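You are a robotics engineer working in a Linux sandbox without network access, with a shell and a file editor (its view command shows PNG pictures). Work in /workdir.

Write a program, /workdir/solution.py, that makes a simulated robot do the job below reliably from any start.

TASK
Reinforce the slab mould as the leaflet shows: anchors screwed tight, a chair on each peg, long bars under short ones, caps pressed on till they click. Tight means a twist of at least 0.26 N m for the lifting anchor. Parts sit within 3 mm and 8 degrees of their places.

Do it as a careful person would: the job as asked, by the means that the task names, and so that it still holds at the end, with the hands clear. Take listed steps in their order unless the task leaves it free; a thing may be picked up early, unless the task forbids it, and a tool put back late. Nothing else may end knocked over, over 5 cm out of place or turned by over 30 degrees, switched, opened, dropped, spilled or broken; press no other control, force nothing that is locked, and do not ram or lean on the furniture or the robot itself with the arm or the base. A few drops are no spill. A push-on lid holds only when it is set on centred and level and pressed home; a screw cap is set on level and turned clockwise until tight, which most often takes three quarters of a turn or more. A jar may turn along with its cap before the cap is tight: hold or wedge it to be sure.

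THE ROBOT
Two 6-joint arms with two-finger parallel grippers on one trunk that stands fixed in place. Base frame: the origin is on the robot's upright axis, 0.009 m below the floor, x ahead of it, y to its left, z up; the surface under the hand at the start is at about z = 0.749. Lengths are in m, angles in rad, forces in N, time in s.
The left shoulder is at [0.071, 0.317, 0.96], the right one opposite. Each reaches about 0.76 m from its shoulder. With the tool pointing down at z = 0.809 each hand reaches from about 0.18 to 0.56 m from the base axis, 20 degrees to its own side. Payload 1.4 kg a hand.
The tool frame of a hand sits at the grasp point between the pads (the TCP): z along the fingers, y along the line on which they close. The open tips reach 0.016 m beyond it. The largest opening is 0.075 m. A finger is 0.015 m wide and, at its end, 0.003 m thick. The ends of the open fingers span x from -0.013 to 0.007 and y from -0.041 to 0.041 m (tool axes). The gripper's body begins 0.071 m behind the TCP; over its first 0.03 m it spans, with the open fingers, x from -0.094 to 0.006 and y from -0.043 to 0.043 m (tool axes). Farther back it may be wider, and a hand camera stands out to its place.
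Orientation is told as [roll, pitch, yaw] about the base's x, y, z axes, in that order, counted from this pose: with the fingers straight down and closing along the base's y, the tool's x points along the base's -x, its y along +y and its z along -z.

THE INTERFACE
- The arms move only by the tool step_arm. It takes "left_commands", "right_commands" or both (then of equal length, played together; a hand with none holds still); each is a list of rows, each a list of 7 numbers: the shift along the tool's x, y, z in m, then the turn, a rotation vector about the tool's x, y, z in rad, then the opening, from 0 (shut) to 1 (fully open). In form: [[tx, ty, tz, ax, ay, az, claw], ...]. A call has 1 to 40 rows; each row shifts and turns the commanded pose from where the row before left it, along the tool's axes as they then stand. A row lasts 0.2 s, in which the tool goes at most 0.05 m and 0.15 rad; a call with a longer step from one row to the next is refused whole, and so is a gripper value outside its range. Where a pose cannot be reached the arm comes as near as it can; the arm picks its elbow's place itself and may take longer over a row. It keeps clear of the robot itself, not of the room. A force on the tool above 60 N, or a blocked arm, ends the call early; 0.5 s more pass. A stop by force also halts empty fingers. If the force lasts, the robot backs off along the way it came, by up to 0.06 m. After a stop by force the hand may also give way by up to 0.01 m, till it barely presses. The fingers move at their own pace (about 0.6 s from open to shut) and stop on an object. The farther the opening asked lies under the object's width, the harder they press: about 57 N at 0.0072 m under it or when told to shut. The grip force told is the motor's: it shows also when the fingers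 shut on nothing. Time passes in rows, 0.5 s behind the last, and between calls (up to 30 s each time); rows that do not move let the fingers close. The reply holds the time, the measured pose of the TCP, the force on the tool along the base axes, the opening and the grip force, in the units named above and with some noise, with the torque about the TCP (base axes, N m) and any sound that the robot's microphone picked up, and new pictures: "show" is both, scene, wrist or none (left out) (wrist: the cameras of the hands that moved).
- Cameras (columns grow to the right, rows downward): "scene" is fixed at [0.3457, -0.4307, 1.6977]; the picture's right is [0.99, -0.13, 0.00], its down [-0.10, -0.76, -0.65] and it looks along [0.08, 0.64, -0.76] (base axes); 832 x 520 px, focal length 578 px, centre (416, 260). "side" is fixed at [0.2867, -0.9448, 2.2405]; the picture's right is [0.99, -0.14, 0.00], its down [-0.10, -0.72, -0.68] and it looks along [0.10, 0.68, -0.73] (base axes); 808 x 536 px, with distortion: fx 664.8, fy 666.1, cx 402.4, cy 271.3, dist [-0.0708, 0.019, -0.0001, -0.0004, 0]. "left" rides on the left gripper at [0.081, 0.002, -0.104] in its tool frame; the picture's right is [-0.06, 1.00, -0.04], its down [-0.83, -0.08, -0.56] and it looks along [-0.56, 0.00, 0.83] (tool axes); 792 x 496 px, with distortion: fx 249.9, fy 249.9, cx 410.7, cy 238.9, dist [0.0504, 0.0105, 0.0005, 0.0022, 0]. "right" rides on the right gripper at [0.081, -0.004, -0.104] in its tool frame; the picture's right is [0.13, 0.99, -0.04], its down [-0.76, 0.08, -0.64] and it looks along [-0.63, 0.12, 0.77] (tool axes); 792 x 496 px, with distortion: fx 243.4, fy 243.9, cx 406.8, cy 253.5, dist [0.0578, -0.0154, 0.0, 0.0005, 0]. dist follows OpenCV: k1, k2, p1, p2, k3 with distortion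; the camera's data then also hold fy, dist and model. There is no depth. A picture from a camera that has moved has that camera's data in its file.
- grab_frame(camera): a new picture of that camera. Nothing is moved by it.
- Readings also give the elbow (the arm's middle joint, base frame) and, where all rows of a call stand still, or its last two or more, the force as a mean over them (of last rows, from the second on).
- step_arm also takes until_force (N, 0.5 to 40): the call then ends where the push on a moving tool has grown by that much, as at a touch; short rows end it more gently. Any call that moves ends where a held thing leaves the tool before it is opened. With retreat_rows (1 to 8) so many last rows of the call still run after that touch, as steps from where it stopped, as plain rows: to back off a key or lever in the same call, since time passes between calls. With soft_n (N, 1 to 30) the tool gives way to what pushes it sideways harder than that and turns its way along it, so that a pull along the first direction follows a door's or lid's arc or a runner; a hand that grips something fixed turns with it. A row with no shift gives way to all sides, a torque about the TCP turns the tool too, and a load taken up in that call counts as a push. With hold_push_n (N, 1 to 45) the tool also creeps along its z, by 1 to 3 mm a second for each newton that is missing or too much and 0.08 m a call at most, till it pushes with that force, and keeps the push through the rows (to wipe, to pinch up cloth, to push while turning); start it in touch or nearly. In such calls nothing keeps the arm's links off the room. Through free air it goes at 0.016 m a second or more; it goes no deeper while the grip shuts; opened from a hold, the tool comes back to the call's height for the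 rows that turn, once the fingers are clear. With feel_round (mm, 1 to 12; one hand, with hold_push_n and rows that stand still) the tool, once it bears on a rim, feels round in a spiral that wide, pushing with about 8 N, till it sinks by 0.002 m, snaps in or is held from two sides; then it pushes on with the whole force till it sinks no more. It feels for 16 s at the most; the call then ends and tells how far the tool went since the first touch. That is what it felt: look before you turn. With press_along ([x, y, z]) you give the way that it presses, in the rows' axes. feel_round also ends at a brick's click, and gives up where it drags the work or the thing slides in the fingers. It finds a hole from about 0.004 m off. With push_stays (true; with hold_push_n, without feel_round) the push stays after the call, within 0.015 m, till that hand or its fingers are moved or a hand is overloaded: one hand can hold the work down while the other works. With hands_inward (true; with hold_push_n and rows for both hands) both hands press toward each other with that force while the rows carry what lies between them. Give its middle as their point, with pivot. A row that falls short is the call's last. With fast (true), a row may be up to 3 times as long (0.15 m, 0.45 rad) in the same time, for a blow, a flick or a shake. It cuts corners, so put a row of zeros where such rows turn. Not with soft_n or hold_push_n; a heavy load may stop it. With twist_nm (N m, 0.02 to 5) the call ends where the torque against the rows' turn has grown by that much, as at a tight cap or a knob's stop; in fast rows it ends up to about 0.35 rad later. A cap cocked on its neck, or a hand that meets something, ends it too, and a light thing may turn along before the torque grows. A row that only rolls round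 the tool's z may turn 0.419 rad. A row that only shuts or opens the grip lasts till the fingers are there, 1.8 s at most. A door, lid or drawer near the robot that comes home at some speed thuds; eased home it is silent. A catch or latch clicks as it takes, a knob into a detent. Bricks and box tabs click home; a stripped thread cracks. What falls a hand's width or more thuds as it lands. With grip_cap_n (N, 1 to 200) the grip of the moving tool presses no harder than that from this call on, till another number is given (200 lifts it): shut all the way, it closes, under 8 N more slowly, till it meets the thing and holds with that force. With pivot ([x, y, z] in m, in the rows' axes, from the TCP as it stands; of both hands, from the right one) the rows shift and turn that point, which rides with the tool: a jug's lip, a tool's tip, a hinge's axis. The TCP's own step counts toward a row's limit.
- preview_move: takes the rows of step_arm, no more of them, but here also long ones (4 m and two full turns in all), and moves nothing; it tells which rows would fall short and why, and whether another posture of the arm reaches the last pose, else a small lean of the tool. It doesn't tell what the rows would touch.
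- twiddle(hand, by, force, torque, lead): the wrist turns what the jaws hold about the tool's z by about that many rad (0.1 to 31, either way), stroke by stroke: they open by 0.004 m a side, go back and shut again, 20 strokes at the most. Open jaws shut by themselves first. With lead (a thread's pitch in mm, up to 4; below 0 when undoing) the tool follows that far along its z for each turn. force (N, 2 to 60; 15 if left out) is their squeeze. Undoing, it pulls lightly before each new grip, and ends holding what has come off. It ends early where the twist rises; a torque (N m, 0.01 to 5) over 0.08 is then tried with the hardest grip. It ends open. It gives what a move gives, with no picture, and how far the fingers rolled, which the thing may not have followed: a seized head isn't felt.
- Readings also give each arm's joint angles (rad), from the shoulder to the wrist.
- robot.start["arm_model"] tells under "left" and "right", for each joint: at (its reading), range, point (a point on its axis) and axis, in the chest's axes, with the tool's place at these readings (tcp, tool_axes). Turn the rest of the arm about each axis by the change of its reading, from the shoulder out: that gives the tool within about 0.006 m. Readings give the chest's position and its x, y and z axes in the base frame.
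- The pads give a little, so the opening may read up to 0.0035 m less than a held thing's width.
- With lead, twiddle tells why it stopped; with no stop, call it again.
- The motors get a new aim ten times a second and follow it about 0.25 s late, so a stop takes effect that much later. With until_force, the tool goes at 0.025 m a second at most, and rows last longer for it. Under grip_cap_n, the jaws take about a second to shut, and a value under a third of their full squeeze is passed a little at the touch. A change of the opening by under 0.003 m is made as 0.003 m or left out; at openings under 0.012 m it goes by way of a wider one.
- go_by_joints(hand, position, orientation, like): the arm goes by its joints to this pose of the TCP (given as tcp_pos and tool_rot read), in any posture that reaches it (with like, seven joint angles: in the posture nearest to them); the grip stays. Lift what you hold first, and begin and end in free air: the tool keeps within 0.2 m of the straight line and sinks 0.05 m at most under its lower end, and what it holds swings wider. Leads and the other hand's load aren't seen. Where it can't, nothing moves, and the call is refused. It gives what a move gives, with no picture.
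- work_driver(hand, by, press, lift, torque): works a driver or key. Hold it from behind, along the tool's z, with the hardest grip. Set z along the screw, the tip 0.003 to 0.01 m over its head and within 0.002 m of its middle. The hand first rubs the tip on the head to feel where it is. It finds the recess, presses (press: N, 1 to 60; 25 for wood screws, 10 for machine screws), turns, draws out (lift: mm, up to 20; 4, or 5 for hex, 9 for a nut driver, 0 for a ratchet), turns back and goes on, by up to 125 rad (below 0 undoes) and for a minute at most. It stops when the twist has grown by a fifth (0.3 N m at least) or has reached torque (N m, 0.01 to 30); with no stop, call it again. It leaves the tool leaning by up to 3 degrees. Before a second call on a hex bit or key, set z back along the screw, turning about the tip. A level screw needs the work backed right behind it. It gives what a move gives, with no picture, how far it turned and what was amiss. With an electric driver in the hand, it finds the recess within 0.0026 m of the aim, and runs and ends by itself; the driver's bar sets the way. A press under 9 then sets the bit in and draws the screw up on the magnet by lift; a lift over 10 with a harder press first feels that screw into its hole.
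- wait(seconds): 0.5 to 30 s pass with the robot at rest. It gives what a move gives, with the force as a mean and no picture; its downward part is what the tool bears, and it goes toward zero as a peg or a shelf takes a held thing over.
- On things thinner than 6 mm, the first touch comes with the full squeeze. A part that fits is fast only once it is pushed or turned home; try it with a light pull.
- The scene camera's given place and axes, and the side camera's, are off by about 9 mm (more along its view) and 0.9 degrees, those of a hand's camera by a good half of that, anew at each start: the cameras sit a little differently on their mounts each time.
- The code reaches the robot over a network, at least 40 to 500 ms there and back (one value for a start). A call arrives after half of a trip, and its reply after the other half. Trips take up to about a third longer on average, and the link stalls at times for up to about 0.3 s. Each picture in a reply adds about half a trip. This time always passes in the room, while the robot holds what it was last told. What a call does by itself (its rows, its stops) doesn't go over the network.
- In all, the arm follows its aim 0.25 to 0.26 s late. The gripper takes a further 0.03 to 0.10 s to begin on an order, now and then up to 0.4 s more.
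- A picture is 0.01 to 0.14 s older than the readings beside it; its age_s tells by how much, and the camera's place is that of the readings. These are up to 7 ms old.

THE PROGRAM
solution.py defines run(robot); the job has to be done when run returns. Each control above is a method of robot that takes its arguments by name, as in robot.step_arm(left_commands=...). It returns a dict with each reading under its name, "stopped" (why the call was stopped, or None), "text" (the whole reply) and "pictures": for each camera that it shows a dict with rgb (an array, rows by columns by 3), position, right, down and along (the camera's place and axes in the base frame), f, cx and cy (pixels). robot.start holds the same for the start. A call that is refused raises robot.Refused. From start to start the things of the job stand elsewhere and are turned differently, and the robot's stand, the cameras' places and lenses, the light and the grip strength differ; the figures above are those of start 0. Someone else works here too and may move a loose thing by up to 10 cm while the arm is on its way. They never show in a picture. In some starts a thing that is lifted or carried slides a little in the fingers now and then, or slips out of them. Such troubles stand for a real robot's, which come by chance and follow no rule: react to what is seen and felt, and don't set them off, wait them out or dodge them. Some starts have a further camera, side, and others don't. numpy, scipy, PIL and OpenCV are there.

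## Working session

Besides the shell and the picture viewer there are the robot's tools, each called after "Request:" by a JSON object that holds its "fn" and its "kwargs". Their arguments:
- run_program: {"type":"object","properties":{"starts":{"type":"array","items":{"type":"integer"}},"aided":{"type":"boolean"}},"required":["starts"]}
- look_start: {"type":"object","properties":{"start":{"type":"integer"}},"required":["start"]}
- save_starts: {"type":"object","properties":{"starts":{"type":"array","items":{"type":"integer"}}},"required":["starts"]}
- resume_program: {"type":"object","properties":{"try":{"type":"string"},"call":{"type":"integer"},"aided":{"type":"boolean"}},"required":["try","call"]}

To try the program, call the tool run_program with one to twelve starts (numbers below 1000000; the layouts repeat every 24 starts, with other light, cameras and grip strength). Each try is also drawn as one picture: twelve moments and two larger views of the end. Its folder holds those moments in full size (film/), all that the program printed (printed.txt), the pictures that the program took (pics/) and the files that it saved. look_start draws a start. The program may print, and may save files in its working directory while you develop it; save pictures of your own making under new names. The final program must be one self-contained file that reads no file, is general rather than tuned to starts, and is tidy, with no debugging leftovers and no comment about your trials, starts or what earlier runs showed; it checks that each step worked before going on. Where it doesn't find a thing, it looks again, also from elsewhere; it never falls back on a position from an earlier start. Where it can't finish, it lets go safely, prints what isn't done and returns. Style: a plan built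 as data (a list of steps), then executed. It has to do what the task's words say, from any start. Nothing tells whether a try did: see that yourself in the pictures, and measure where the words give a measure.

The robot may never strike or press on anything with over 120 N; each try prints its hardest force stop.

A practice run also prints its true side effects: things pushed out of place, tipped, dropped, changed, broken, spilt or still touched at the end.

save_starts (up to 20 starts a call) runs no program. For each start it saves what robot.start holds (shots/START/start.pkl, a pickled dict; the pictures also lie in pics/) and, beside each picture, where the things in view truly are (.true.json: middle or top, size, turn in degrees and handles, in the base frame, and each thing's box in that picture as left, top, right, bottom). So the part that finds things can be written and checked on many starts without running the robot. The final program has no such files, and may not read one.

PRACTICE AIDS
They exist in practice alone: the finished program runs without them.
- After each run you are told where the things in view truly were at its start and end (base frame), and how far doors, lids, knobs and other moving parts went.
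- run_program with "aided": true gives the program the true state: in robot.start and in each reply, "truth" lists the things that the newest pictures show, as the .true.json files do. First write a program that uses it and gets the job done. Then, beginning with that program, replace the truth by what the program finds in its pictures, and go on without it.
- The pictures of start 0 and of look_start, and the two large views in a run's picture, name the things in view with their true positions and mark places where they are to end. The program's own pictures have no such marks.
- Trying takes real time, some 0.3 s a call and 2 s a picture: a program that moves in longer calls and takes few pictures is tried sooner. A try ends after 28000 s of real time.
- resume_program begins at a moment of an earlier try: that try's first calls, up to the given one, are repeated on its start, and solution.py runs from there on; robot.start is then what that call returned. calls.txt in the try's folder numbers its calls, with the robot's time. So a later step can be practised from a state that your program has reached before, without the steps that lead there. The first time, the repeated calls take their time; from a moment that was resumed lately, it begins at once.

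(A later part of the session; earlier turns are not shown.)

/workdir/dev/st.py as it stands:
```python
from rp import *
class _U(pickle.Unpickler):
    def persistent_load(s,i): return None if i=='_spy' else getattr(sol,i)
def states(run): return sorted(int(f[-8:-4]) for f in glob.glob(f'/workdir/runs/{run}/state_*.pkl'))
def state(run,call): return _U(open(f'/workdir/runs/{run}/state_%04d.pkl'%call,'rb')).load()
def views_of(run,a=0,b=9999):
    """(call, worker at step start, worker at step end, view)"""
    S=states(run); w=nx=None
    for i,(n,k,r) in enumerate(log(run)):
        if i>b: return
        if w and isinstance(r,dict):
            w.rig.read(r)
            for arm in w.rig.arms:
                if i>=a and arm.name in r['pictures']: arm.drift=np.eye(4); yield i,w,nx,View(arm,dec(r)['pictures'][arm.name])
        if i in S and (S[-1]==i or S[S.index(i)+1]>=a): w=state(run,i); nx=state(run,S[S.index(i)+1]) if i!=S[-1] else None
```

View /workdir/v/a.png

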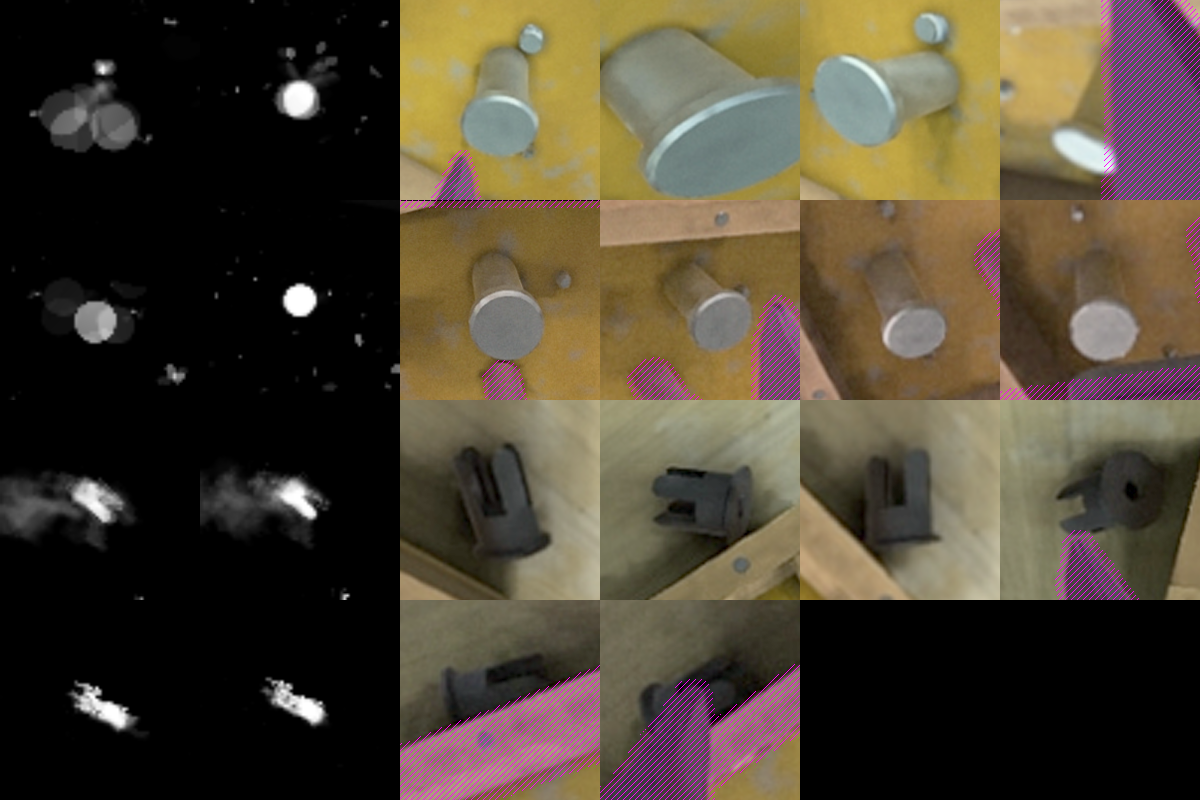

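```bash
cd /workdir && wc -l src/* && cat src/s6_finding.py
```

```text
   122 src/s1_geometry.py
   206 src/s2_arms.py
   147 src/s3_view.py
   206 src/s4_calibration.py
   197 src/s5_things.py
   238 src/s6_finding.py
   152 src/s7_moving.py
   338 src/s8a_planning.py
   408 src/s8b_hands.py
   295 src/s9_job.py
    55 src/z_debug.py
  2364 total
# ---------------------------------------------------------------------------- finding things

LEAFLET_HALF = np.array([0.155, 0.215, 0.004])


def mosaic(sights, cells, feature, normal=UP):
    """Mean of a colour feature at some cells, favouring views from near and square on, and its weight."""
    total, weight = 0.0, 1e-9
    for view, mask in sights:
        pixels, towards = view.project(cells), view.eye - cells
        share = sample(mask, pixels, False) * (0.3 * (towards @ normal) / (towards ** 2).sum(-1)) ** 2
        total, weight = total + feature(view.colour(pixels)) * share, weight + share
    return total / weight, weight


def plane_cells(pose, half, pitch):
    """Cells in a rectangle about the origin of a pose; rows run along its x."""
    xs, ys = (np.arange(-round(h / pitch), round(h / pitch) + 1) * pitch for h in half)
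    return apply(pose, grid(xs, ys, [0.0])).reshape(len(xs), len(ys), 3)


def peak(image):
    return np.unravel_index(np.argmax(image), image.shape)


def find_mould(views, height):
    """The mould, found by its yellow floor and fitted by its walls, pegs and studs."""
    sights, pitch = [(view, view.clear) for view in views], 0.005
    cells = plane_cells(shift(0.5, 0, height + 0.04), (0.5, 0.9), pitch)
    yellow, weight = mosaic(sights, cells, lambda colour: tint(colour, 1, 2))
    yellow = blur(np.where(weight > 0.05, np.maximum(yellow, np.median(yellow[weight > 1])), 0), 4)
    yaws, scores = np.arange(-PI / 2, PI / 2, 0.04), []
    for yaw in yaws:
        inside = np.abs(plane_cells(turn(2, -yaw), (0.22, 0.22), pitch)[..., :2]) < INNER * MM
        scores.append(cv2.filter2D(yellow, -1, inside.all(-1) / inside.all(-1).sum()))
    best = peak(np.array(scores))
    mould = Thing(MOULD, shift(*cells[best[1:]][:2], height + FLOOR_HEIGHT * MM) @ turn(2, yaws[best[0]]), MM)
    for finest in (15, 8, 2):
        mould = mould.fitted(sights, [0.03, 0.03, 0.02, 0, 0, 0.2, 0.05], np.eye(3), np.geomspace(30, finest, 11))
    return mould


def find_leaflet(views, points, ground):
    """The board that leans behind the mould, found by its print and its brightness."""
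    x, y, z = apply(inv(ground), points).T
    raised = points[(x > 0.17) & (x < 0.6) & (np.abs(y) < 0.4) & (z > 0.02) & (z < 0.3)]
    plane = fit_plane(raised, 0.003, lambda normals: np.abs(np.abs(normals[:, 2]) - 0.5) < 0.25)
    if plane is None:
        raise Trouble("the leaflet's board was not found")
    centre, normal, _ = plane
    face = shift(*centre) @ turn(2, heading(-normal)) @ turn(1, -np.arccos(normal[2]))
    face = face @ shift(LEAFLET_HALF[0] - (centre[2] - ground[2, 3]) / face[2, 0])
    cells = plane_cells(face, (0.1, 0.45), 0.005)
    bright, _ = mosaic([(view, view.clear) for view in views], cells, lambda colour: colour[..., 0], normal)
    window = np.ones(round(2 * LEAFLET_HALF[1] / 0.005) | 1)
    middle = cells[len(cells) // 2, np.argmax(np.convolve(np.quantile(bright, 0.7, axis=0), window, "same"))]
    return Solid(frame(middle - normal * LEAFLET_HALF[2], face[:3, :3]), LEAFLET_HALF)


def find_rack(sights, ground, size):
    """The two rails and the spine of the bars' rack, which stands in line with the mould."""
    cells = plane_cells(ground @ shift(0, 330 * size, 18 * size), (84 * size, 136 * size), 2 * size)
    colour, _ = mosaic(sights, cells, lambda colour: np.moveaxis(colour, -1, 0))
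    off_rail = np.abs(np.abs(np.arange(-84, 85, 2)) - 65)
    step = np.abs(colour[:, off_rail < 7].mean(1) - colour[:, np.abs(off_rail - 15) < 4].mean(1)).sum(0)
    middle = 330 + 2 * (np.argmax(np.convolve(np.minimum(step, np.median(step)), np.ones(97), "valid")) - 20)
    return [box((grid(xs, [-half, half], [0, top]) + [0, middle, 0]) * size, ground)
            for xs, half, top in (([-75, -55], 102, 25), ([55, 75], 102, 25), ([-55, 55], 18, 7))]


class Bench:
    """What is known of the bench and of the things on it."""

    def __init__(self, views, points):
        self.mould = find_mould(views, np.median(points[np.abs(points[:, 2] - 0.75) < 0.05, 2]) - 0.005)
        if self.mould.match < 0.3:
            raise Trouble("the mould was not found")
        self.size = self.mould.size
        self.ground = self.mould.pose @ shift(z=-FLOOR_HEIGHT * self.size)
        self.height = self.ground[2, 3]
        self.leaflet = find_leaflet(views, points, self.ground)
        self.stand = np.vstack([self.leaflet.corners, self.leaflet.corners * [1, 1, 0] + UP * self.height
                                - 0.15 * self.leaflet.pose[:3, 2] * [1, 1, 0]])
        self.walls = [box(wall * [1, 1, 1 + FLOOR_HEIGHT / WALL_HEIGHT] * self.size, self.ground) for wall in WALLS]
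        self.bumps = [box(piece * self.size, self.mould.pose) for piece in MOULD.pieces[len(WALLS):]]
        self.tall = self.walls + [self.leaflet, box(TRUNK)]
        self.parts, self.fixed = [], []
        sights = [(view, self.unhidden(view)) for view in views]
        self.rack = find_rack(sights, self.ground, self.size)
        tints, weight = mosaic(sights, plane_cells(self.ground, (0.2, 0.55), 0.01),
                               lambda colour: np.array([tint(colour, 0, 1), tint(colour, 0, 2)]))
        self.tints = np.median(tints[:, weight > np.median(weight)], 1)

    @property
    def loose(self):
        return [part for part in self.parts if part not in self.fixed]

    def solids(self, but=None):
        return [solid for part in self.parts if part is not but for solid in part.solids]

    def clearance(self, poses, balls, but=None, most=0.04):
        """How far some balls stay from everything, at each of several poses.

        Height over the bench top or the mould's floor counts threefold, since fingertips have to go near them.
        """
        points = apply(poses, balls[:, :3])
        height = ((points - self.dropped(points))[..., 2] - balls[:, 3]).min(1)
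        solids = self.tall + self.rack + self.bumps + self.solids(but)
        return np.minimum(3 * height, room_among(solids, points, balls[:, 3], most))

    def hides(self, points, eyes):
        return np.any([solid.hides(points, eyes) for solid in self.tall], 0)

    def worth(self, lens, cameras, points):
        """How well a camera like that of the view lens sees each point from each of several poses."""
        eyes = cameras[:, None, :3, 3]
        seen = sample(1 - grow(lens.hand, 25), lens.project(points, cameras), False) * ~self.hides(points, eyes)
        towards = eyes - points
        return seen * np.clip(unit(towards)[..., 2], 0, 0.85) * 0.2 / np.maximum(norm(towards, axis=-1), 0.17)

    def unhidden(self, view, thing=None, but=None):
        """Mask of a view without the known parts and whatever else hides a thing, or the bench top."""
        solids = self.solids(but)
        if thing is None:
            pieces = [self.stand] + [solid.corners for solid in solids + self.walls]
        else:
            corners = thing.solid.corners
            level = corners[:, 2].min()
            solids += [solid for solid in self.walls + [self.leaflet] if solid.hides(corners, view.eye).any()]
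            pieces = [np.maximum(solid.corners, [-np.inf, -np.inf, level]) for solid in solids
                      if solid.corners[:, 2].max() > level + 0.002]
        return view.clear & (1 - grow(view.cover(pieces), 2))

    def sights(self, views, thing, count, but=None):
        """The views that show a thing best and from different sides, each with its mask."""
        points, ranked = apply(thing.pose, grid([0], [0], np.linspace(-1, 1, 9)) * thing.solid.half), []
        for view in views:
            seen = sample(view.clear, view.project(points), False) * ~self.hides(points, view.eye)
            towards = view.eye - thing.middle
            ranked.append((seen.mean() * np.sqrt(abs(towards[2])) / norm(towards) ** 1.5, unit(towards), view))
        chosen = []
        for worth, side, view in sorted(ranked, key=lambda entry: -entry[0]):
            if worth > 0.6 and len(chosen) < count and all(norm(side - other) > 0.25 for other, _ in chosen):
                chosen.append((side, view))
        return [(view, self.unhidden(view, thing, but)) for _, view in chosen]

    def likeness(self, kind, colour):
        """How much a colour is that of a kind of part and not of the bench: red for caps, else grey."""
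        if kind is CAP:
            return np.clip((tint(colour, 0, 1) - self.tints[0] - 0.05) / 0.15, 0, 1)
        return np.clip(1.3 * (0.8 - tint(colour, 0, 2) / self.tints[1]), 0, 1)

    def dropped(self, points):
        """Points let down onto the mould's floor or the bench top."""
        inside = (np.abs(apply(inv(self.ground), points)[..., :2]) < OUTER * self.size).all(-1)
        return points * [1, 1, 0] + UP * (self.height + inside[..., None] * FLOOR_HEIGHT * self.size)


def spots(image, cells, length, radius):
    """Places and directions in which a mosaic shows a stroke of some half length and radius, best first."""
    pitch = norm(cells[1, 0] - cells[0, 0])
    yaws, scores = np.arange(0, PI, 0.004 / (length + 0.001)), []
    for yaw in yaws:
        x, y, _ = np.moveaxis(plane_cells(turn(2, -yaw), [length + 3 * radius] * 2, pitch), -1, 0)
        away = np.hypot(np.maximum(np.abs(x) - length, 0), y) / radius
        inside, around = away < 1, (away > 1.8) & (away < 2.8)
        scores.append(cv2.filter2D(image, -1, inside / inside.sum() - around / around.sum()))
    score, best = np.max(scores, 0), np.argmax(scores, 0)
    while score.max() > 0.12:
        spot, yaw = cells[peak(score)], yaws[best[peak(score)]] + heading(cells[1, 0] - cells[0, 0])
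        yield score.max(), spot, yaw
        local = np.abs(apply(inv(shift(*spot) @ turn(2, yaw)), cells))
        score[np.hypot(np.maximum(local[..., 0] - length, 0), local[..., 1]) < 2 * radius] = 0


def freedom(thing, slide, swing):
    """Spread and axes for fitting a resting part. A bar may also lie higher, lower or aslant."""
    loose = thing.kind in BARS
    axes = turn(2, heading(thing.axis))[:3, :3]
    return np.array([slide, slide, slide / 2 * loose, 0, swing / 10 * loose, swing, 0]), axes


def ends_agree(bench, sights, bar):
    """Whether a bar shows just short of both of its ends, and not just beyond them."""
    along = np.multiply.outer([1, -1], bar.kind.half[2] + np.multiply.outer([-1, 1], np.arange(8, 36, 2)))
    cells = apply(bar.pose, np.multiply.outer(along * bar.size, UP))
    likeness, weight = mosaic(sights, cells, lambda colour: bench.likeness(bar.kind, colour))
    inside, beyond = np.median(np.where(weight > 0.05, likeness, [[1], [0]]), -1).T
    return (inside - beyond).min() > 0.2


def recognise(bench, views, kind, tilt, spot, yaw):
    """The part of some kind and tilt that best fits what the views show at a spot."""
    if kind in BARS:
        starts = grid([0], [0, 8, 16], [0])
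    elif tilt % PI == 0:
        starts = grid([0], [0], np.arange(3 if kind is CHAIR else 1) * PI / 6)
    elif kind is ANCHOR:
        starts = grid([-8, 0, 8], [0], [0, PI])
    else:
        starts = grid([0], [0], np.arange(10) * PI / 5)
    guesses = [Thing(kind, np.eye(4), bench.size).resting(spot + apply(turn(2, yaw), [x, 0, z]) * MM, yaw + angle, tilt)
               for x, z, angle in starts]
    sights = bench.sights(views, guesses[0], 6)
    best = max((guess.fitted(sights[:3], *freedom(guess, 0.01, 0.3), (9, 6, 4, 3)) for guess in guesses),
               key=lambda guess: guess.match)
    best = best.fitted(sights, *freedom(best, 0.005, 0.15), (5, 3, 2, 2))
    lowest = np.vstack(best.pieces)
    best.move(shift(z=max((bench.dropped(lowest) - lowest)[:, 2].max(), 0) * (kind in BARS)) @ best.pose)
    return replace(best, match=0.0) if kind in BARS and sights and not ends_agree(bench, sights, best) else best


def find_parts(bench, views, wanted):
    """Add parts of the wanted kinds to the bench. Returns the kinds still missing, and doubtful finds.

    Small parts are sought at each of their tilts; bars low down, at the height of the chairs and on the walls.
    """
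    wanted, doubtful = list(wanted), []
    plane = plane_cells(bench.mould.pose @ shift(0.08), (0.35, 0.6), 0.003)
    levels = [bench.dropped(plane), plane + 18 * bench.size * UP, plane + 52 * bench.size * UP]
    for attempt, kind in itertools.product(range(3), (CAP, LONG_BAR, SHORT_BAR, CHAIR, ANCHOR)):
        if kind not in wanted or attempt >= len(kind.tilts):
            continue
        cells = levels[attempt if kind in BARS else 0]
        image, weight = mosaic([(view, bench.unhidden(view)) for view in views], cells + 0.014 * UP,
                               lambda colour: bench.likeness(kind, colour))
        radius = np.clip(kind.half[0], 6, 14)
        length = max(kind.half[2] - radius, 0) * abs(np.sin(kind.tilts[attempt]))
        found = spots(np.float32(image * np.minimum(weight / 0.1, 1)), cells, length * bench.size, radius * bench.size)
        found = [(score, recognise(bench, views, kind, kind.tilts[attempt], spot, yaw))
                 for score, spot, yaw in itertools.islice(found, min(len(wanted), 2 * wanted.count(kind)) + 6)]
        for score, part in sorted(found, key=lambda find: -find[0] / 2 - find[1].match):
            if part.match < 0.5 or part.match + score < 1.0 or part.seen < 120:
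                doubtful.append(part)
            elif kind in wanted and all(other.solid.distance(part.middle) > 3 * MM for other in bench.parts):
                bench.parts.append(part)
                wanted.remove(kind)
    return wanted, sorted(doubtful, key=lambda part: -part.match)
```

```bash
cd /workdir && cat dev/t65.py && cat src/s5_things.py
```

```text
# search test bench
from st import *
np.set_printoptions(precision=3,suppress=True)
CASES=[('039_start339',100,135,ANCHOR,(0.42,0.046),[(0.191,-0.183)]),('039_start357',333,372,ANCHOR,(0.425,0.027),[]),('039_start357',373,410,ANCHOR,(0.425,0.027),[]),
 ('039_start354',501,537,CHAIR,(0.667,-0.021),[(0.799,-0.243)]),('039_start354',700,740,CHAIR,(0.667,-0.021),[]),('039_start354',1194,1220,CHAIR,(0.698,-0.063),[]),('037_start332',785,825,CHAIR,(0.651,0.018),[]),
 ('039_start339',275,283,ANCHOR,(0.423,0.046),[]),('039_start357',295,303,ANCHOR,(0.309,-0.355),[]),('039_start354',596,605,CHAIR,(0.389,-0.289),[])]
def case(k):
    run,a,z,kind,xy,keep=CASES[k]; L=list(views_of(run,a+1,z)); w=L[0][1]; b=w.bench
    b.parts=[p for p in b.parts if p.kind is not kind or p in b.fixed or any(norm(p.middle[:2]-q)<.02 for q in keep)]
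    return w,b,[v for *_,v in L],kind,np.array(xy)
if __name__=='__main__':
  for k in map(int,sys.argv[1:]):
    w,b,V,kind,xy=case(k); out=[]; t=time.time()
    for n in range(3,len(V)+1,2):
        P=list(b.parts); left,d=find_parts(b,V[:n],[kind]); new=[p for p in b.parts if p not in P]; b.parts=P
        near=[p for p in new+d if norm(p.middle[:2]-xy)<.02]
        out.append('%s%.2f/%d'%('OK' if new and near and near[0] is new[0] else 'WRONG' if new else '-',near[0].match if near else 0,near[0].seen if near else 0))
    print(k,kind.name,*out,'%.1fs'%((time.time()-t)/len(out)),flush=True)
# ---------------------------------------------------------------------------- things

def ring(radius, height, angles=np.arange(24) * PI / 12):
    return np.c_[radius * np.cos(angles), radius * np.sin(angles), np.full(len(angles), height)]


def lathe(*profile):
    """A convex round piece from pairs of radius and height."""
    return np.vstack([ring(*pair) for pair in profile])


def prong(*profile):
    """A quarter of a round piece, cut back by half a slot's width on both sides."""
    return np.vstack([np.vstack([ring(r, z, np.linspace(np.arcsin(slot / r), np.arccos(slot / r), 5)),
                                 [slot, slot, z]]) for r, slot, z in profile])


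@dataclass(eq=False)
class Solid:
    """A box, or a cylinder about its z, that the hands have to keep clear of."""
    pose: np.ndarray
    half: np.ndarray
    round: bool = False

    def distance(self, points):
        x, y, z = np.moveaxis(np.abs(apply(inv(self.pose), points)), -1, 0)
        spans = (np.hypot(x, y), z) if self.round else (x, y, z)
        over = np.array([span - half for span, half in zip(spans, self.half[-len(spans):])])
        return np.sqrt((np.maximum(over, 0) ** 2).sum(0)) + np.minimum(over.max(0), 0)

    def hides(self, points, eye):
        """Whether the box round this solid lies between an eye and each point."""
        start, end = apply(inv(self.pose), eye), apply(inv(self.pose), points)
        shares = np.array([(side * self.half - start) / (end - start + 1e-12) for side in (-1, 1)])
        return np.maximum(shares.min(0).max(-1), 0) < np.minimum(shares.max(0).min(-1), 1)

    @cached_property
    def corners(self):
        return apply(self.pose, (lathe((1, -1), (1, 1)) if self.round else grid(*[[-1, 1]] * 3)) * self.half)


def box(corners, pose=np.eye(4)):
    return Solid(pose @ shift(*corners.mean(0)), np.ptp(corners, axis=0) / 2)


def room_among(solids, points, radii, most):
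    """For each set of balls about some points, how far it stays from all the solids."""
    room = np.full(len(points), most)
    low, high = (points - radii[:, None]).min(1) - most, (points + radii[:, None]).max(1) + most
    for solid in solids:
        near = ((solid.corners.max(0) > low) & (solid.corners.min(0) < high)).all(1)
        if near.any():
            room[near] = np.minimum(room[near], (solid.distance(points[near]) - radii).min(1))
    return room


@dataclass(eq=False)
class Kind:
    """A sort of thing: convex pieces in nominal millimetres about its middle and its z axis, the change of
    colour at its outline, and the tilts at which it can rest."""
    name: str
    pieces: list
    edge: tuple
    shine: float = 0.0
    tilts: tuple = (0,)
    spins: int = 32

    @cached_property
    def half(self):
        return np.vstack(self.pieces).max(0)

    @cached_property
    def drums(self):
        """Radius, bottom and top of the cylinders round its pieces."""
        return np.unique(np.round([(norm(piece[:, :2], axis=1).max(), piece[:, 2].min(), piece[:, 2].max())
                                   for piece in self.pieces], 1), axis=0)

    @cached_property
    def twins(self):
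        """The turns that leave it alike."""
        spun = turn(2, np.arange(self.spins) * 2 * PI / self.spins)
        return np.vstack([spun, spun @ turn(0, PI)]) if self in BARS else spun

    def contrast(self, rise):
        """How much a change of colour looks like the step from such a thing to its background."""
        return rise @ np.float32(self.edge) + self.shine * np.abs(rise @ np.float32([0.2, 0.4, 0.4]))


PEGS = grid([60, -60], [0, -110, 110], [0])
STUDS = grid([0], [-55, 55], [0])
PEG_HEIGHT, STUD_HEIGHT, FLOOR_HEIGHT, WALL_HEIGHT = 8.2, 9.2, 21, 62.4
INNER, OUTER = np.array([120, 170]), np.array([138, 188])
WALLS = [grid(*span, [0, WALL_HEIGHT]) * [side, side, 1] for side in (-1, 1)
         for span in (([INNER[0], OUTER[0]], [-OUTER[1], OUTER[1]]), ([-OUTER[0], OUTER[0]], [INNER[1], OUTER[1]]))]
MOULD = Kind("mould", WALLS + [lathe((3.6, 0), (3.6, 5), (2.75, PEG_HEIGHT)) + peg for peg in PEGS]
             + [lathe((6, 0), (6, STUD_HEIGHT)) + stud for stud in STUDS], (0.3, 0.5, -1.2))
ANCHOR = Kind("anchor", [lathe((13, -28.2), (13, 18.3)), lathe((13, 18.3), (17.1, 22.3), (17.1, 28.2))],
              (1.0, 0, -1.0), shine=0.6, tilts=(PI / 2 - 0.081, 0, PI))
PRONGS = apply(turn(2, np.arange(4) * PI / 2), prong((15.7, 5.9, -3), (15.7, 5.9, 18.8), (15, 7.9, 23.4)))
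CHAIR = Kind("chair", [lathe((20.5, -23.4), (20.5, -20.8)), lathe((15.7, -20.8), (15.7, -3)), *PRONGS],
             (1.2, 0, -0.8), tilts=(0, PI / 2 + 0.13, PI), spins=4)
CAP = Kind("cap", [lathe((19.6, -8), (19.6, 6), (18.4, 7.8))], (-1.0, 1.25, 0), tilts=(0, PI / 2))
LONG_BAR, SHORT_BAR = BARS = [
    Kind(name, [lathe((3, -half), (5, 2 - half), (5, half - 2), (3, half))], (1.2, 0, -1.1), 0.2, (PI / 2,) * 3)
    for name, half in (("long bar", 155), ("short bar", 105))]
EDGE_BIAS = 0.25


@dataclass(eq=False)
class Thing:
    """A thing at its pose. Its size is the true length of a nominal millimetre."""
    kind: Kind
    pose: np.ndarray
    size: float
    match: float = 0.0
    seen: int = 0
    doubt: np.ndarray = None

    @property
    def middle(self):
        return self.pose[:3, 3]

    @property
    def axis(self):
        return self.pose[:3, 2]

    @property
    def pieces(self):
        return [apply(self.pose, piece * self.size) for piece in self.kind.pieces]

    @property
    def solid(self):
        return Solid(self.pose, self.kind.half * self.size, round=True)

    @cached_property
    def solids(self):
        return [Solid(self.pose @ shift(z=(low + high) / 2), np.array([radius, radius, (high - low) / 2]), True)
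                for radius, low, high in self.kind.drums * self.size]

    @property
    def top(self):
        above = self.middle + np.outer(np.arange(0, 0.04, 0.0005), UP)
        return above[np.min([solid.distance(above) for solid in self.solids], 0) < 0.0002][-1]

    def move(self, pose):
        self.pose = pose
        self.__dict__.pop("solids", None)

    def resting(self, spot, yaw, tilt):
        """This thing as it would rest on a spot."""
        turned = replace(self, pose=turn(2, yaw) @ turn(1, tilt))
        return replace(self, pose=shift(*spot - UP * np.vstack(turned.pieces)[:, 2].min()) @ turned.pose)

    def edges(self, view, mask, span, pivot):
        """How far the outline misses the edges in a view, which of them are clear, and how a step moves it."""
        points, normals = view.outline(self.pieces, mask)
        if len(points) == 0:
            return np.zeros((0, 11))
        pixels, depth = view.project(points), (points - view.eye) @ view.pose[:3, 2]
        reach = np.clip(span * view.focus / np.median(depth), 2, 30)
        offsets, places = across(pixels, normals, reach)
        colours = view.colour(places)
        usable = sample(mask, places, False)
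        miss, rise = edge_offsets(colours, offsets, lambda rise: self.kind.contrast(rise) * usable)
        push = np.c_[normals * view.focus, -((pixels - view.centre) * normals).sum(1)] @ view.pose[:3, :3].T
        push, lever = push / depth[:, None], points - pivot
        clear = rise > 3 + 0.06 * colours.mean((1, 2))
        return np.c_[miss, clear, clear / (1 + (3 * miss / reach) ** 2) ** 2 / reach ** 2,
                     push, np.cross(lever, push), (lever * push).sum(1), np.ones(len(miss))]

    def fitted(self, sights, spread, axes, spans, company=()):
        """This thing with its outline laid onto the edges in some pairs of view and mask.

        The spread tells how far place, turn and size may give, along the axes. The edges are sought
        within each of the spans in turn, and may all lie a little inside or outside of the outline.
        The company, triples of thing, view and mask, moves along with it.
        """
        basis = block_diag(axes, axes, np.eye(2))
        prior = basis @ np.diag(np.maximum([*spread, EDGE_BIAS], 1e-5) ** -2) @ basis.T
        group = [(self, *sight) for sight in sights] + list(company)
        step, thing = np.zeros(8), self
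        for span in spans:
            motion, rows = thing.pose @ inv(self.pose), [np.zeros((0, 11))]
            for member, view, mask in group:
                moved = Thing(member.kind, motion @ member.pose, thing.size)
                rows.append(moved.edges(view, mask, span * MM, thing.middle))
            rows = np.vstack(rows)
            (miss, clear, weights), slope = rows[:, :3].T, rows[:, 3:]
            doubt = inv(slope.T @ (slope * weights[:, None]) + prior)
            change = doubt @ (slope.T @ (weights * miss) - prior @ step)
            step = step + change
            match = (clear * np.exp(-((miss - slope @ change) / 1.3) ** 2)).sum() / max(len(rows), 25)
            thing = replace(self, pose=nudged(self.pose, step[:6]), size=self.size * (1 + step[6]),
                            match=match, seen=len(rows), doubt=np.sqrt(np.diag(doubt)))
        return thing
```

```bash
cd /workdir && cat src/s9_job.py
```

```text
# ---------------------------------------------------------------------------- the job

@dataclass(eq=False)
class Step:
    """One part and its place: nominal millimetres from the middle of the mould's floor, and its turn."""
    kind: Kind
    place: np.ndarray
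    turned: np.ndarray = field(default_factory=lambda: np.eye(4))

    def __str__(self):
        return f"{self.kind.name} at {self.place[0]:.0f}, {self.place[1]:.0f} mm"


PLAN = ([Step(ANCHOR, stud + 28.2 * UP) for stud in STUDS]
        + [Step(CHAIR, peg + 23.4 * UP) for peg in PEGS]
        + [Step(LONG_BAR, np.array([x, 0, 25.4]), turn(0, PI / 2) @ turn(2, PI / 2)) for x in (60, -60)]
        + [Step(SHORT_BAR, np.array([0, y, 35.4]), turn(1, PI / 2)) for y in (-110, 0, 110)]
        + [Step(CAP, peg + 48 * UP) for peg in PEGS])
ATTEMPTS = 30
DEAREST_WAY = 10


def bench_cells(bench):
    cells = bench.dropped(plane_cells(bench.ground @ shift(0.05), (0.3, 0.55), 0.02).reshape(-1, 3)) + 0.012 * UP
    return cells[(bench.clearance(shift(*cells.T), np.zeros((1, 4))) > 0.01) & (cells[:, 0] > 0.1)]


def survey(rig, postures):
    """Calibrate the arms and find the mould. Returns the bench and the views that were taken."""
    for arm in rig.arms:
        rig.command(arm, arm.motors)
        arm.opening = FULL_GAP
    views = [view for joints in postures for view in rig.play({arm: [joints] for arm in rig.arms}, look=True)[1]]
    calibration = Calibration(rig.arms, views)
    rig.play({arm: [PARKED[arm.name]] for arm in rig.arms})
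    points = calibration.solve()
    bench = Bench(calibration.views, points)
    mover, cells = Mover(rig, bench), bench_cells(bench)
    for arm in rig.arms:
        views = []
        for peg in PEGS[[1, 2, 4, 5]]:
            around = apply(bench.mould.pose, (ring(50, 0)[::3] + peg * 0.6) * bench.size)
            views.append(mover.look_at(around, arms=[arm], unlike=views[-1:]))
            calibration.add(views[-1])
    for _ in range(8):
        calibration.add(mover.look_at(cells, need=unseen(bench, calibration.views, cells)))
    points = calibration.solve()
    return Bench(calibration.views, points), calibration.views


def unseen(bench, views, cells):
    """How much each cell still needs to be looked at."""
    return np.exp(-3 * sum(bench.worth(view, view.pose[None], cells)[0] ** 2 for view in views))


def sits(part, pose):
    """Whether a part is at a pose, with some allowance for what the cameras miss."""
    off = misfit(part, pose)
    return norm(off[:2]) < 0.002 and abs(off[2]) < 0.0023 and norm(off[3:]) < 0.1


def is_set_on(part, goal):
    """Whether a part stands on its seat, or has gone part of the way home from there."""
    start = shift(z=PROUD[part.kind] * part.size) @ goal
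    off = misfit(part, start)
    engaged = PROUD[part.kind] and off[2] > 0 and norm(off[:2]) < 0.004 and norm(off[3:]) < 0.12
    return engaged or sits(part, start)


class Worker(Hands):
    """Carries out the steps of the plan and checks each one."""

    def __init__(self, rig, bench):
        super().__init__(rig, bench)
        self.chosen = self.last_seen = None
        self.done, self.jostled = {}, False

    @property
    def to_do(self):
        return [step for step in PLAN if step not in self.done]

    def search(self, kinds, views, around=None):
        """Look, from more and more places, till parts of some kinds are found."""
        cells = bench_cells(self.bench)
        for count in range(14):
            doubtful = []
            if len(views) >= 3:
                kinds, doubtful = find_parts(self.bench, views, kinds)
                note("search", [k.name for k in kinds], [(d.kind.name, round(float(d.match), 2)) for d in doubtful[:3]])  # DEBUG
            if not kinds:
                return
            doubtful = [part for part in doubtful if part.kind in kinds and part.match > 0.35]
            if doubtful and count % 2 == 0:
                views.append(self.look_at(doubtful[0].solid.corners[::4], unlike=views[-2:]))
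            else:
                near = 1 if around is None else np.exp(-(norm((cells - around)[:, :2], axis=1) / (0.1 + 0.04 * count)) ** 2)
                views.append(self.look_at(cells, need=near * unseen(self.bench, views, cells), unlike=views[-1:]))

    def measure(self, part, pose, view):
        """See how a part sits. One view will do for a small part that it shows clearly at the pose it should have."""
        seen = self.sight(view, part, 4) if part.kind in (CHAIR, CAP) else None
        if seen and seen.match > 0.6 and seen.seen > 100 and sits(seen, pose):
            part.move(seen.pose)
        else:
            self.inspect(part, [view])

    def fetch(self, touch):
        """Pick a part up, or slide it and see where it has got to."""
        part = self.chosen = touch.part
        if not touch.drag.any():
            self.grasp(touch)
            self.check_hold(self.lift(touch.arm))
        else:
            (self.shove if touch.stick else self.drag)(touch)
            self.bench.parts.remove(part)
            self.search([part.kind], [], part.middle)

    def rescue(self, parts):
        """Get at one of some parts that lie badly, or first at a neighbour that is in the way."""
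        touch = cheapest(map(self.planner.last_resort, parts))
        if touch.cost > 6:
            others = [part for part in self.bench.loose if part not in parts and part.kind not in BARS
                      and norm(part.middle - touch.part.middle) < 0.13]
            touch = cheapest([touch, *map(self.planner.last_resort, others)])
        note("ASIDE" if touch.part not in parts else "ODD" if not touch.drag.any() else "SHOVE" if touch.stick else "PUSH", touch.cost, touch.arm.name, touch.part.middle, touch.arm.joints_for(touch.tool), touch.drag)  # DEBUG
        if touch.cost == np.inf:
            raise Trouble(f"no way was found to get at the {touch.part.kind.name}")
        self.jostled |= touch.drag.any()
        self.fetch(touch)

    def advance(self, parts, step):
        """Take one of some parts a leg nearer to a step's goal."""
        goal = self.goal_of(step)
        leg = self.planner.next_leg(parts, goal)
        note("LEG", (leg.grasp.arm if leg.grasp else self.rig.carrier).name, leg.cost, leg.target is goal, leg.grasp and leg.grasp.part.middle, leg.target[:3, 3])  # DEBUG
        if leg.grasp and (leg.cost > DEAREST_WAY or leg.grasp.cost > 3):
            self.rescue(parts)
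            return
        if leg.grasp:
            self.fetch(leg.grasp)
        elif leg.cost > DEAREST_WAY:
            leg = self.planner.put_away(self.rig.carrier)
            note("AWAY", leg.cost, leg.target[:3, 2:].T)  # DEBUG
        arm, part = self.rig.carrier, self.rig.carrier.held
        if leg.target is not goal:
            self.set_down(arm, leg.target)
            return
        target = self.carry(arm, shift(z=PROUD[part.kind] * part.size) @ goal, exact=True)
        self.seat(arm, target)
        part.move(target)
        if part.kind is ANCHOR:
            self.fasten(part, step)
        else:
            self.let_go(arm)
            self.measure(part, target, self.register(self.lift(arm)))

    def fasten(self, part, step):
        """Screw or press a part that is set on its seat."""
        goal = self.goal_of(step)
        if part.kind is ANCHOR:
            self.screw(part, goal)
            arm = self.rig.carrier
            self.let_go(arm)
            self.inspect(part, [self.register(self.lift(arm))])
        elif part.kind is CAP:
            if not self.rig.clicked:
                self.press(part)
            if not self.rig.clicked:
                self.inspect(part)
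                if part.middle[2] - goal[2, 3] > PROUD[CAP] * part.size / 2 or not is_set_on(part, goal):
                    raise Trouble("the cap has not gone home")
            self.rig.clicked = False
            part.move(goal)
        self.accept(part, step)

    def accept(self, part, step):
        """Count a step as done if its part sits as it should."""
        note("SITS", part.kind.name, -misfit(part, self.goal_of(step)).reshape(2, 3) @ self.bench.ground[:3, :3] * 1e3)  # DEBUG
        if sits(part, self.goal_of(step)):
            self.bench.fixed.append(part)
            self.done[step] = part

    def recover(self, trouble):
        """Draw the hands back after a mishap, and look for a part that has gone astray."""
        lost = trouble.part if isinstance(trouble, Lost) else None
        if lost:
            self.bench.parts.remove(lost)
            self.last_seen = lost.middle
        for arm in self.rig.arms:
            if lost and arm.held is lost:
                arm.held, self.last_seen = None, arm.tool[:3, 3]
            if self.bench.clearance(arm.tool[None], self.balls(arm), arm.held)[0] < 0.01:
                self.lift(arm, look=False)
            self.jostled |= norm(arm.tool[:3, 3] - self.bench.mould.middle) < 0.2
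        if lost:
            self.search([lost.kind], [], self.last_seen)

    def review(self):
        """See whether the chairs that no bar holds yet have been knocked, and take their steps up anew if so."""
        bars = [part for part in self.bench.fixed if part.kind in BARS]
        for step, chair in list(self.done.items()):
            if chair.kind is CHAIR and all(bar.solid.distance(chair.middle) > 0.01 for bar in bars):
                self.bench.fixed.remove(self.done.pop(step))
                self.measure(chair, self.goal_of(step), self.register(self.look_at(chair.solid.corners[::6])))
                self.accept(chair, step)
        self.jostled = False

    def goal_of(self, step):
        """The pose that a step's part is to have. A cap goes where its chair has been seen to stand."""
        goal = self.bench.mould.pose @ shift(*step.place * self.bench.size) @ step.turned
        if step.kind is CAP:
            chair = min((part for part in self.bench.fixed if part.kind is CHAIR),
                        key=lambda part: norm(part.middle - goal[:3, 3]))
            goal[:2, 3] = (goal[:2, 3] + chair.middle[:2]) / 2
        return goal

    def attempt(self, step):
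        """Do the next thing that a step needs. Returns whether it is done, or an earlier step has to come first."""
        if step is not self.to_do[0]:
            return True
        kind, goal, arm = step.kind, self.goal_of(step), self.rig.carrier
        loose = [part for part in self.bench.loose if part.kind is kind]
        nearby = [part for part in loose if norm((part.middle - goal[:3, 3])[:2]) < 0.045]
        shaft = part_balls(Thing(kind, goal, self.bench.size), goal)[:, :3] + np.arange(8)[:, None, None] * 0.01 * UP
        strays = [part for part in self.bench.loose if part.kind is not kind and part.solid.distance(shaft).min() < 0.005]
        if arm and arm.held.kind is kind:
            self.advance([arm.held], step)
        elif arm:
            self.set_down(arm, self.planner.put_away(arm).target)
        elif self.jostled:
            self.review()
        elif strays:
            self.rescue(strays)
        elif nearby and is_set_on(nearby[0], goal):
            self.fasten(nearby[0], step)
        elif loose:
            self.advance(nearby or [part for part in loose if part is self.chosen] or loose, step)
        else:
            self.search([kind], [], self.last_seen)
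        return step in self.done

    def withdraw(self):
        """Put down whatever is held and take both hands out of the way."""
        if self.rig.carrier:
            self.set_down(self.rig.carrier, self.planner.put_away(self.rig.carrier).target)
        self.park(self.rig.arms)
        return True

    def persist(self, action, attempts):
        """Repeat an action till it tells of success, making good what goes wrong on the way."""
        trouble = None
        for _ in range(attempts):
            try:
                if trouble:
                    pending, trouble = trouble, None
                    self.recover(pending)
                if action():
                    return
            except MISHAPS as mishap:
                note("TROUBLE", mishap, "" if isinstance(mishap, Trouble) else ("CRASH", [(f.name, f.lineno) for f in __import__("traceback").extract_tb(mishap.__traceback__)]))  # DEBUG
                trouble = mishap
        raise trouble or Trouble("the part does not come to sit in its place")

    def do(self, step):
        self.persist(lambda: self.attempt(step), ATTEMPTS)


def prepare(rig, swings=(0, 0.15, -0.15)):
    """Find the bench and its parts. If that fails, look again with the arms swung aside."""
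    try:
        bench, views = survey(rig, SURVEY + swings[0] * np.eye(6)[0])
    except MISHAPS:
        if len(swings) == 1:
            raise
        return prepare(rig, swings[1:])
    worker = Worker(rig, bench)
    worker.search([step.kind for step in PLAN], list(views))
    return worker


def run(robot):
    try:
        worker = prepare(Rig(robot))
    except MISHAPS as mishap:
        print(f"Nothing is done: {mishap}.")
        return
    try:
        while worker.to_do:
            worker.do(worker.to_do[0])
    except MISHAPS as mishap:
        print(f"Stopped: {mishap}. Not done: {'; '.join(map(str, worker.to_do))}.")
    try:
        worker.persist(worker.withdraw, 4)
    except MISHAPS as mishap:
        print(f"The hands are not clear: {mishap}.")
```

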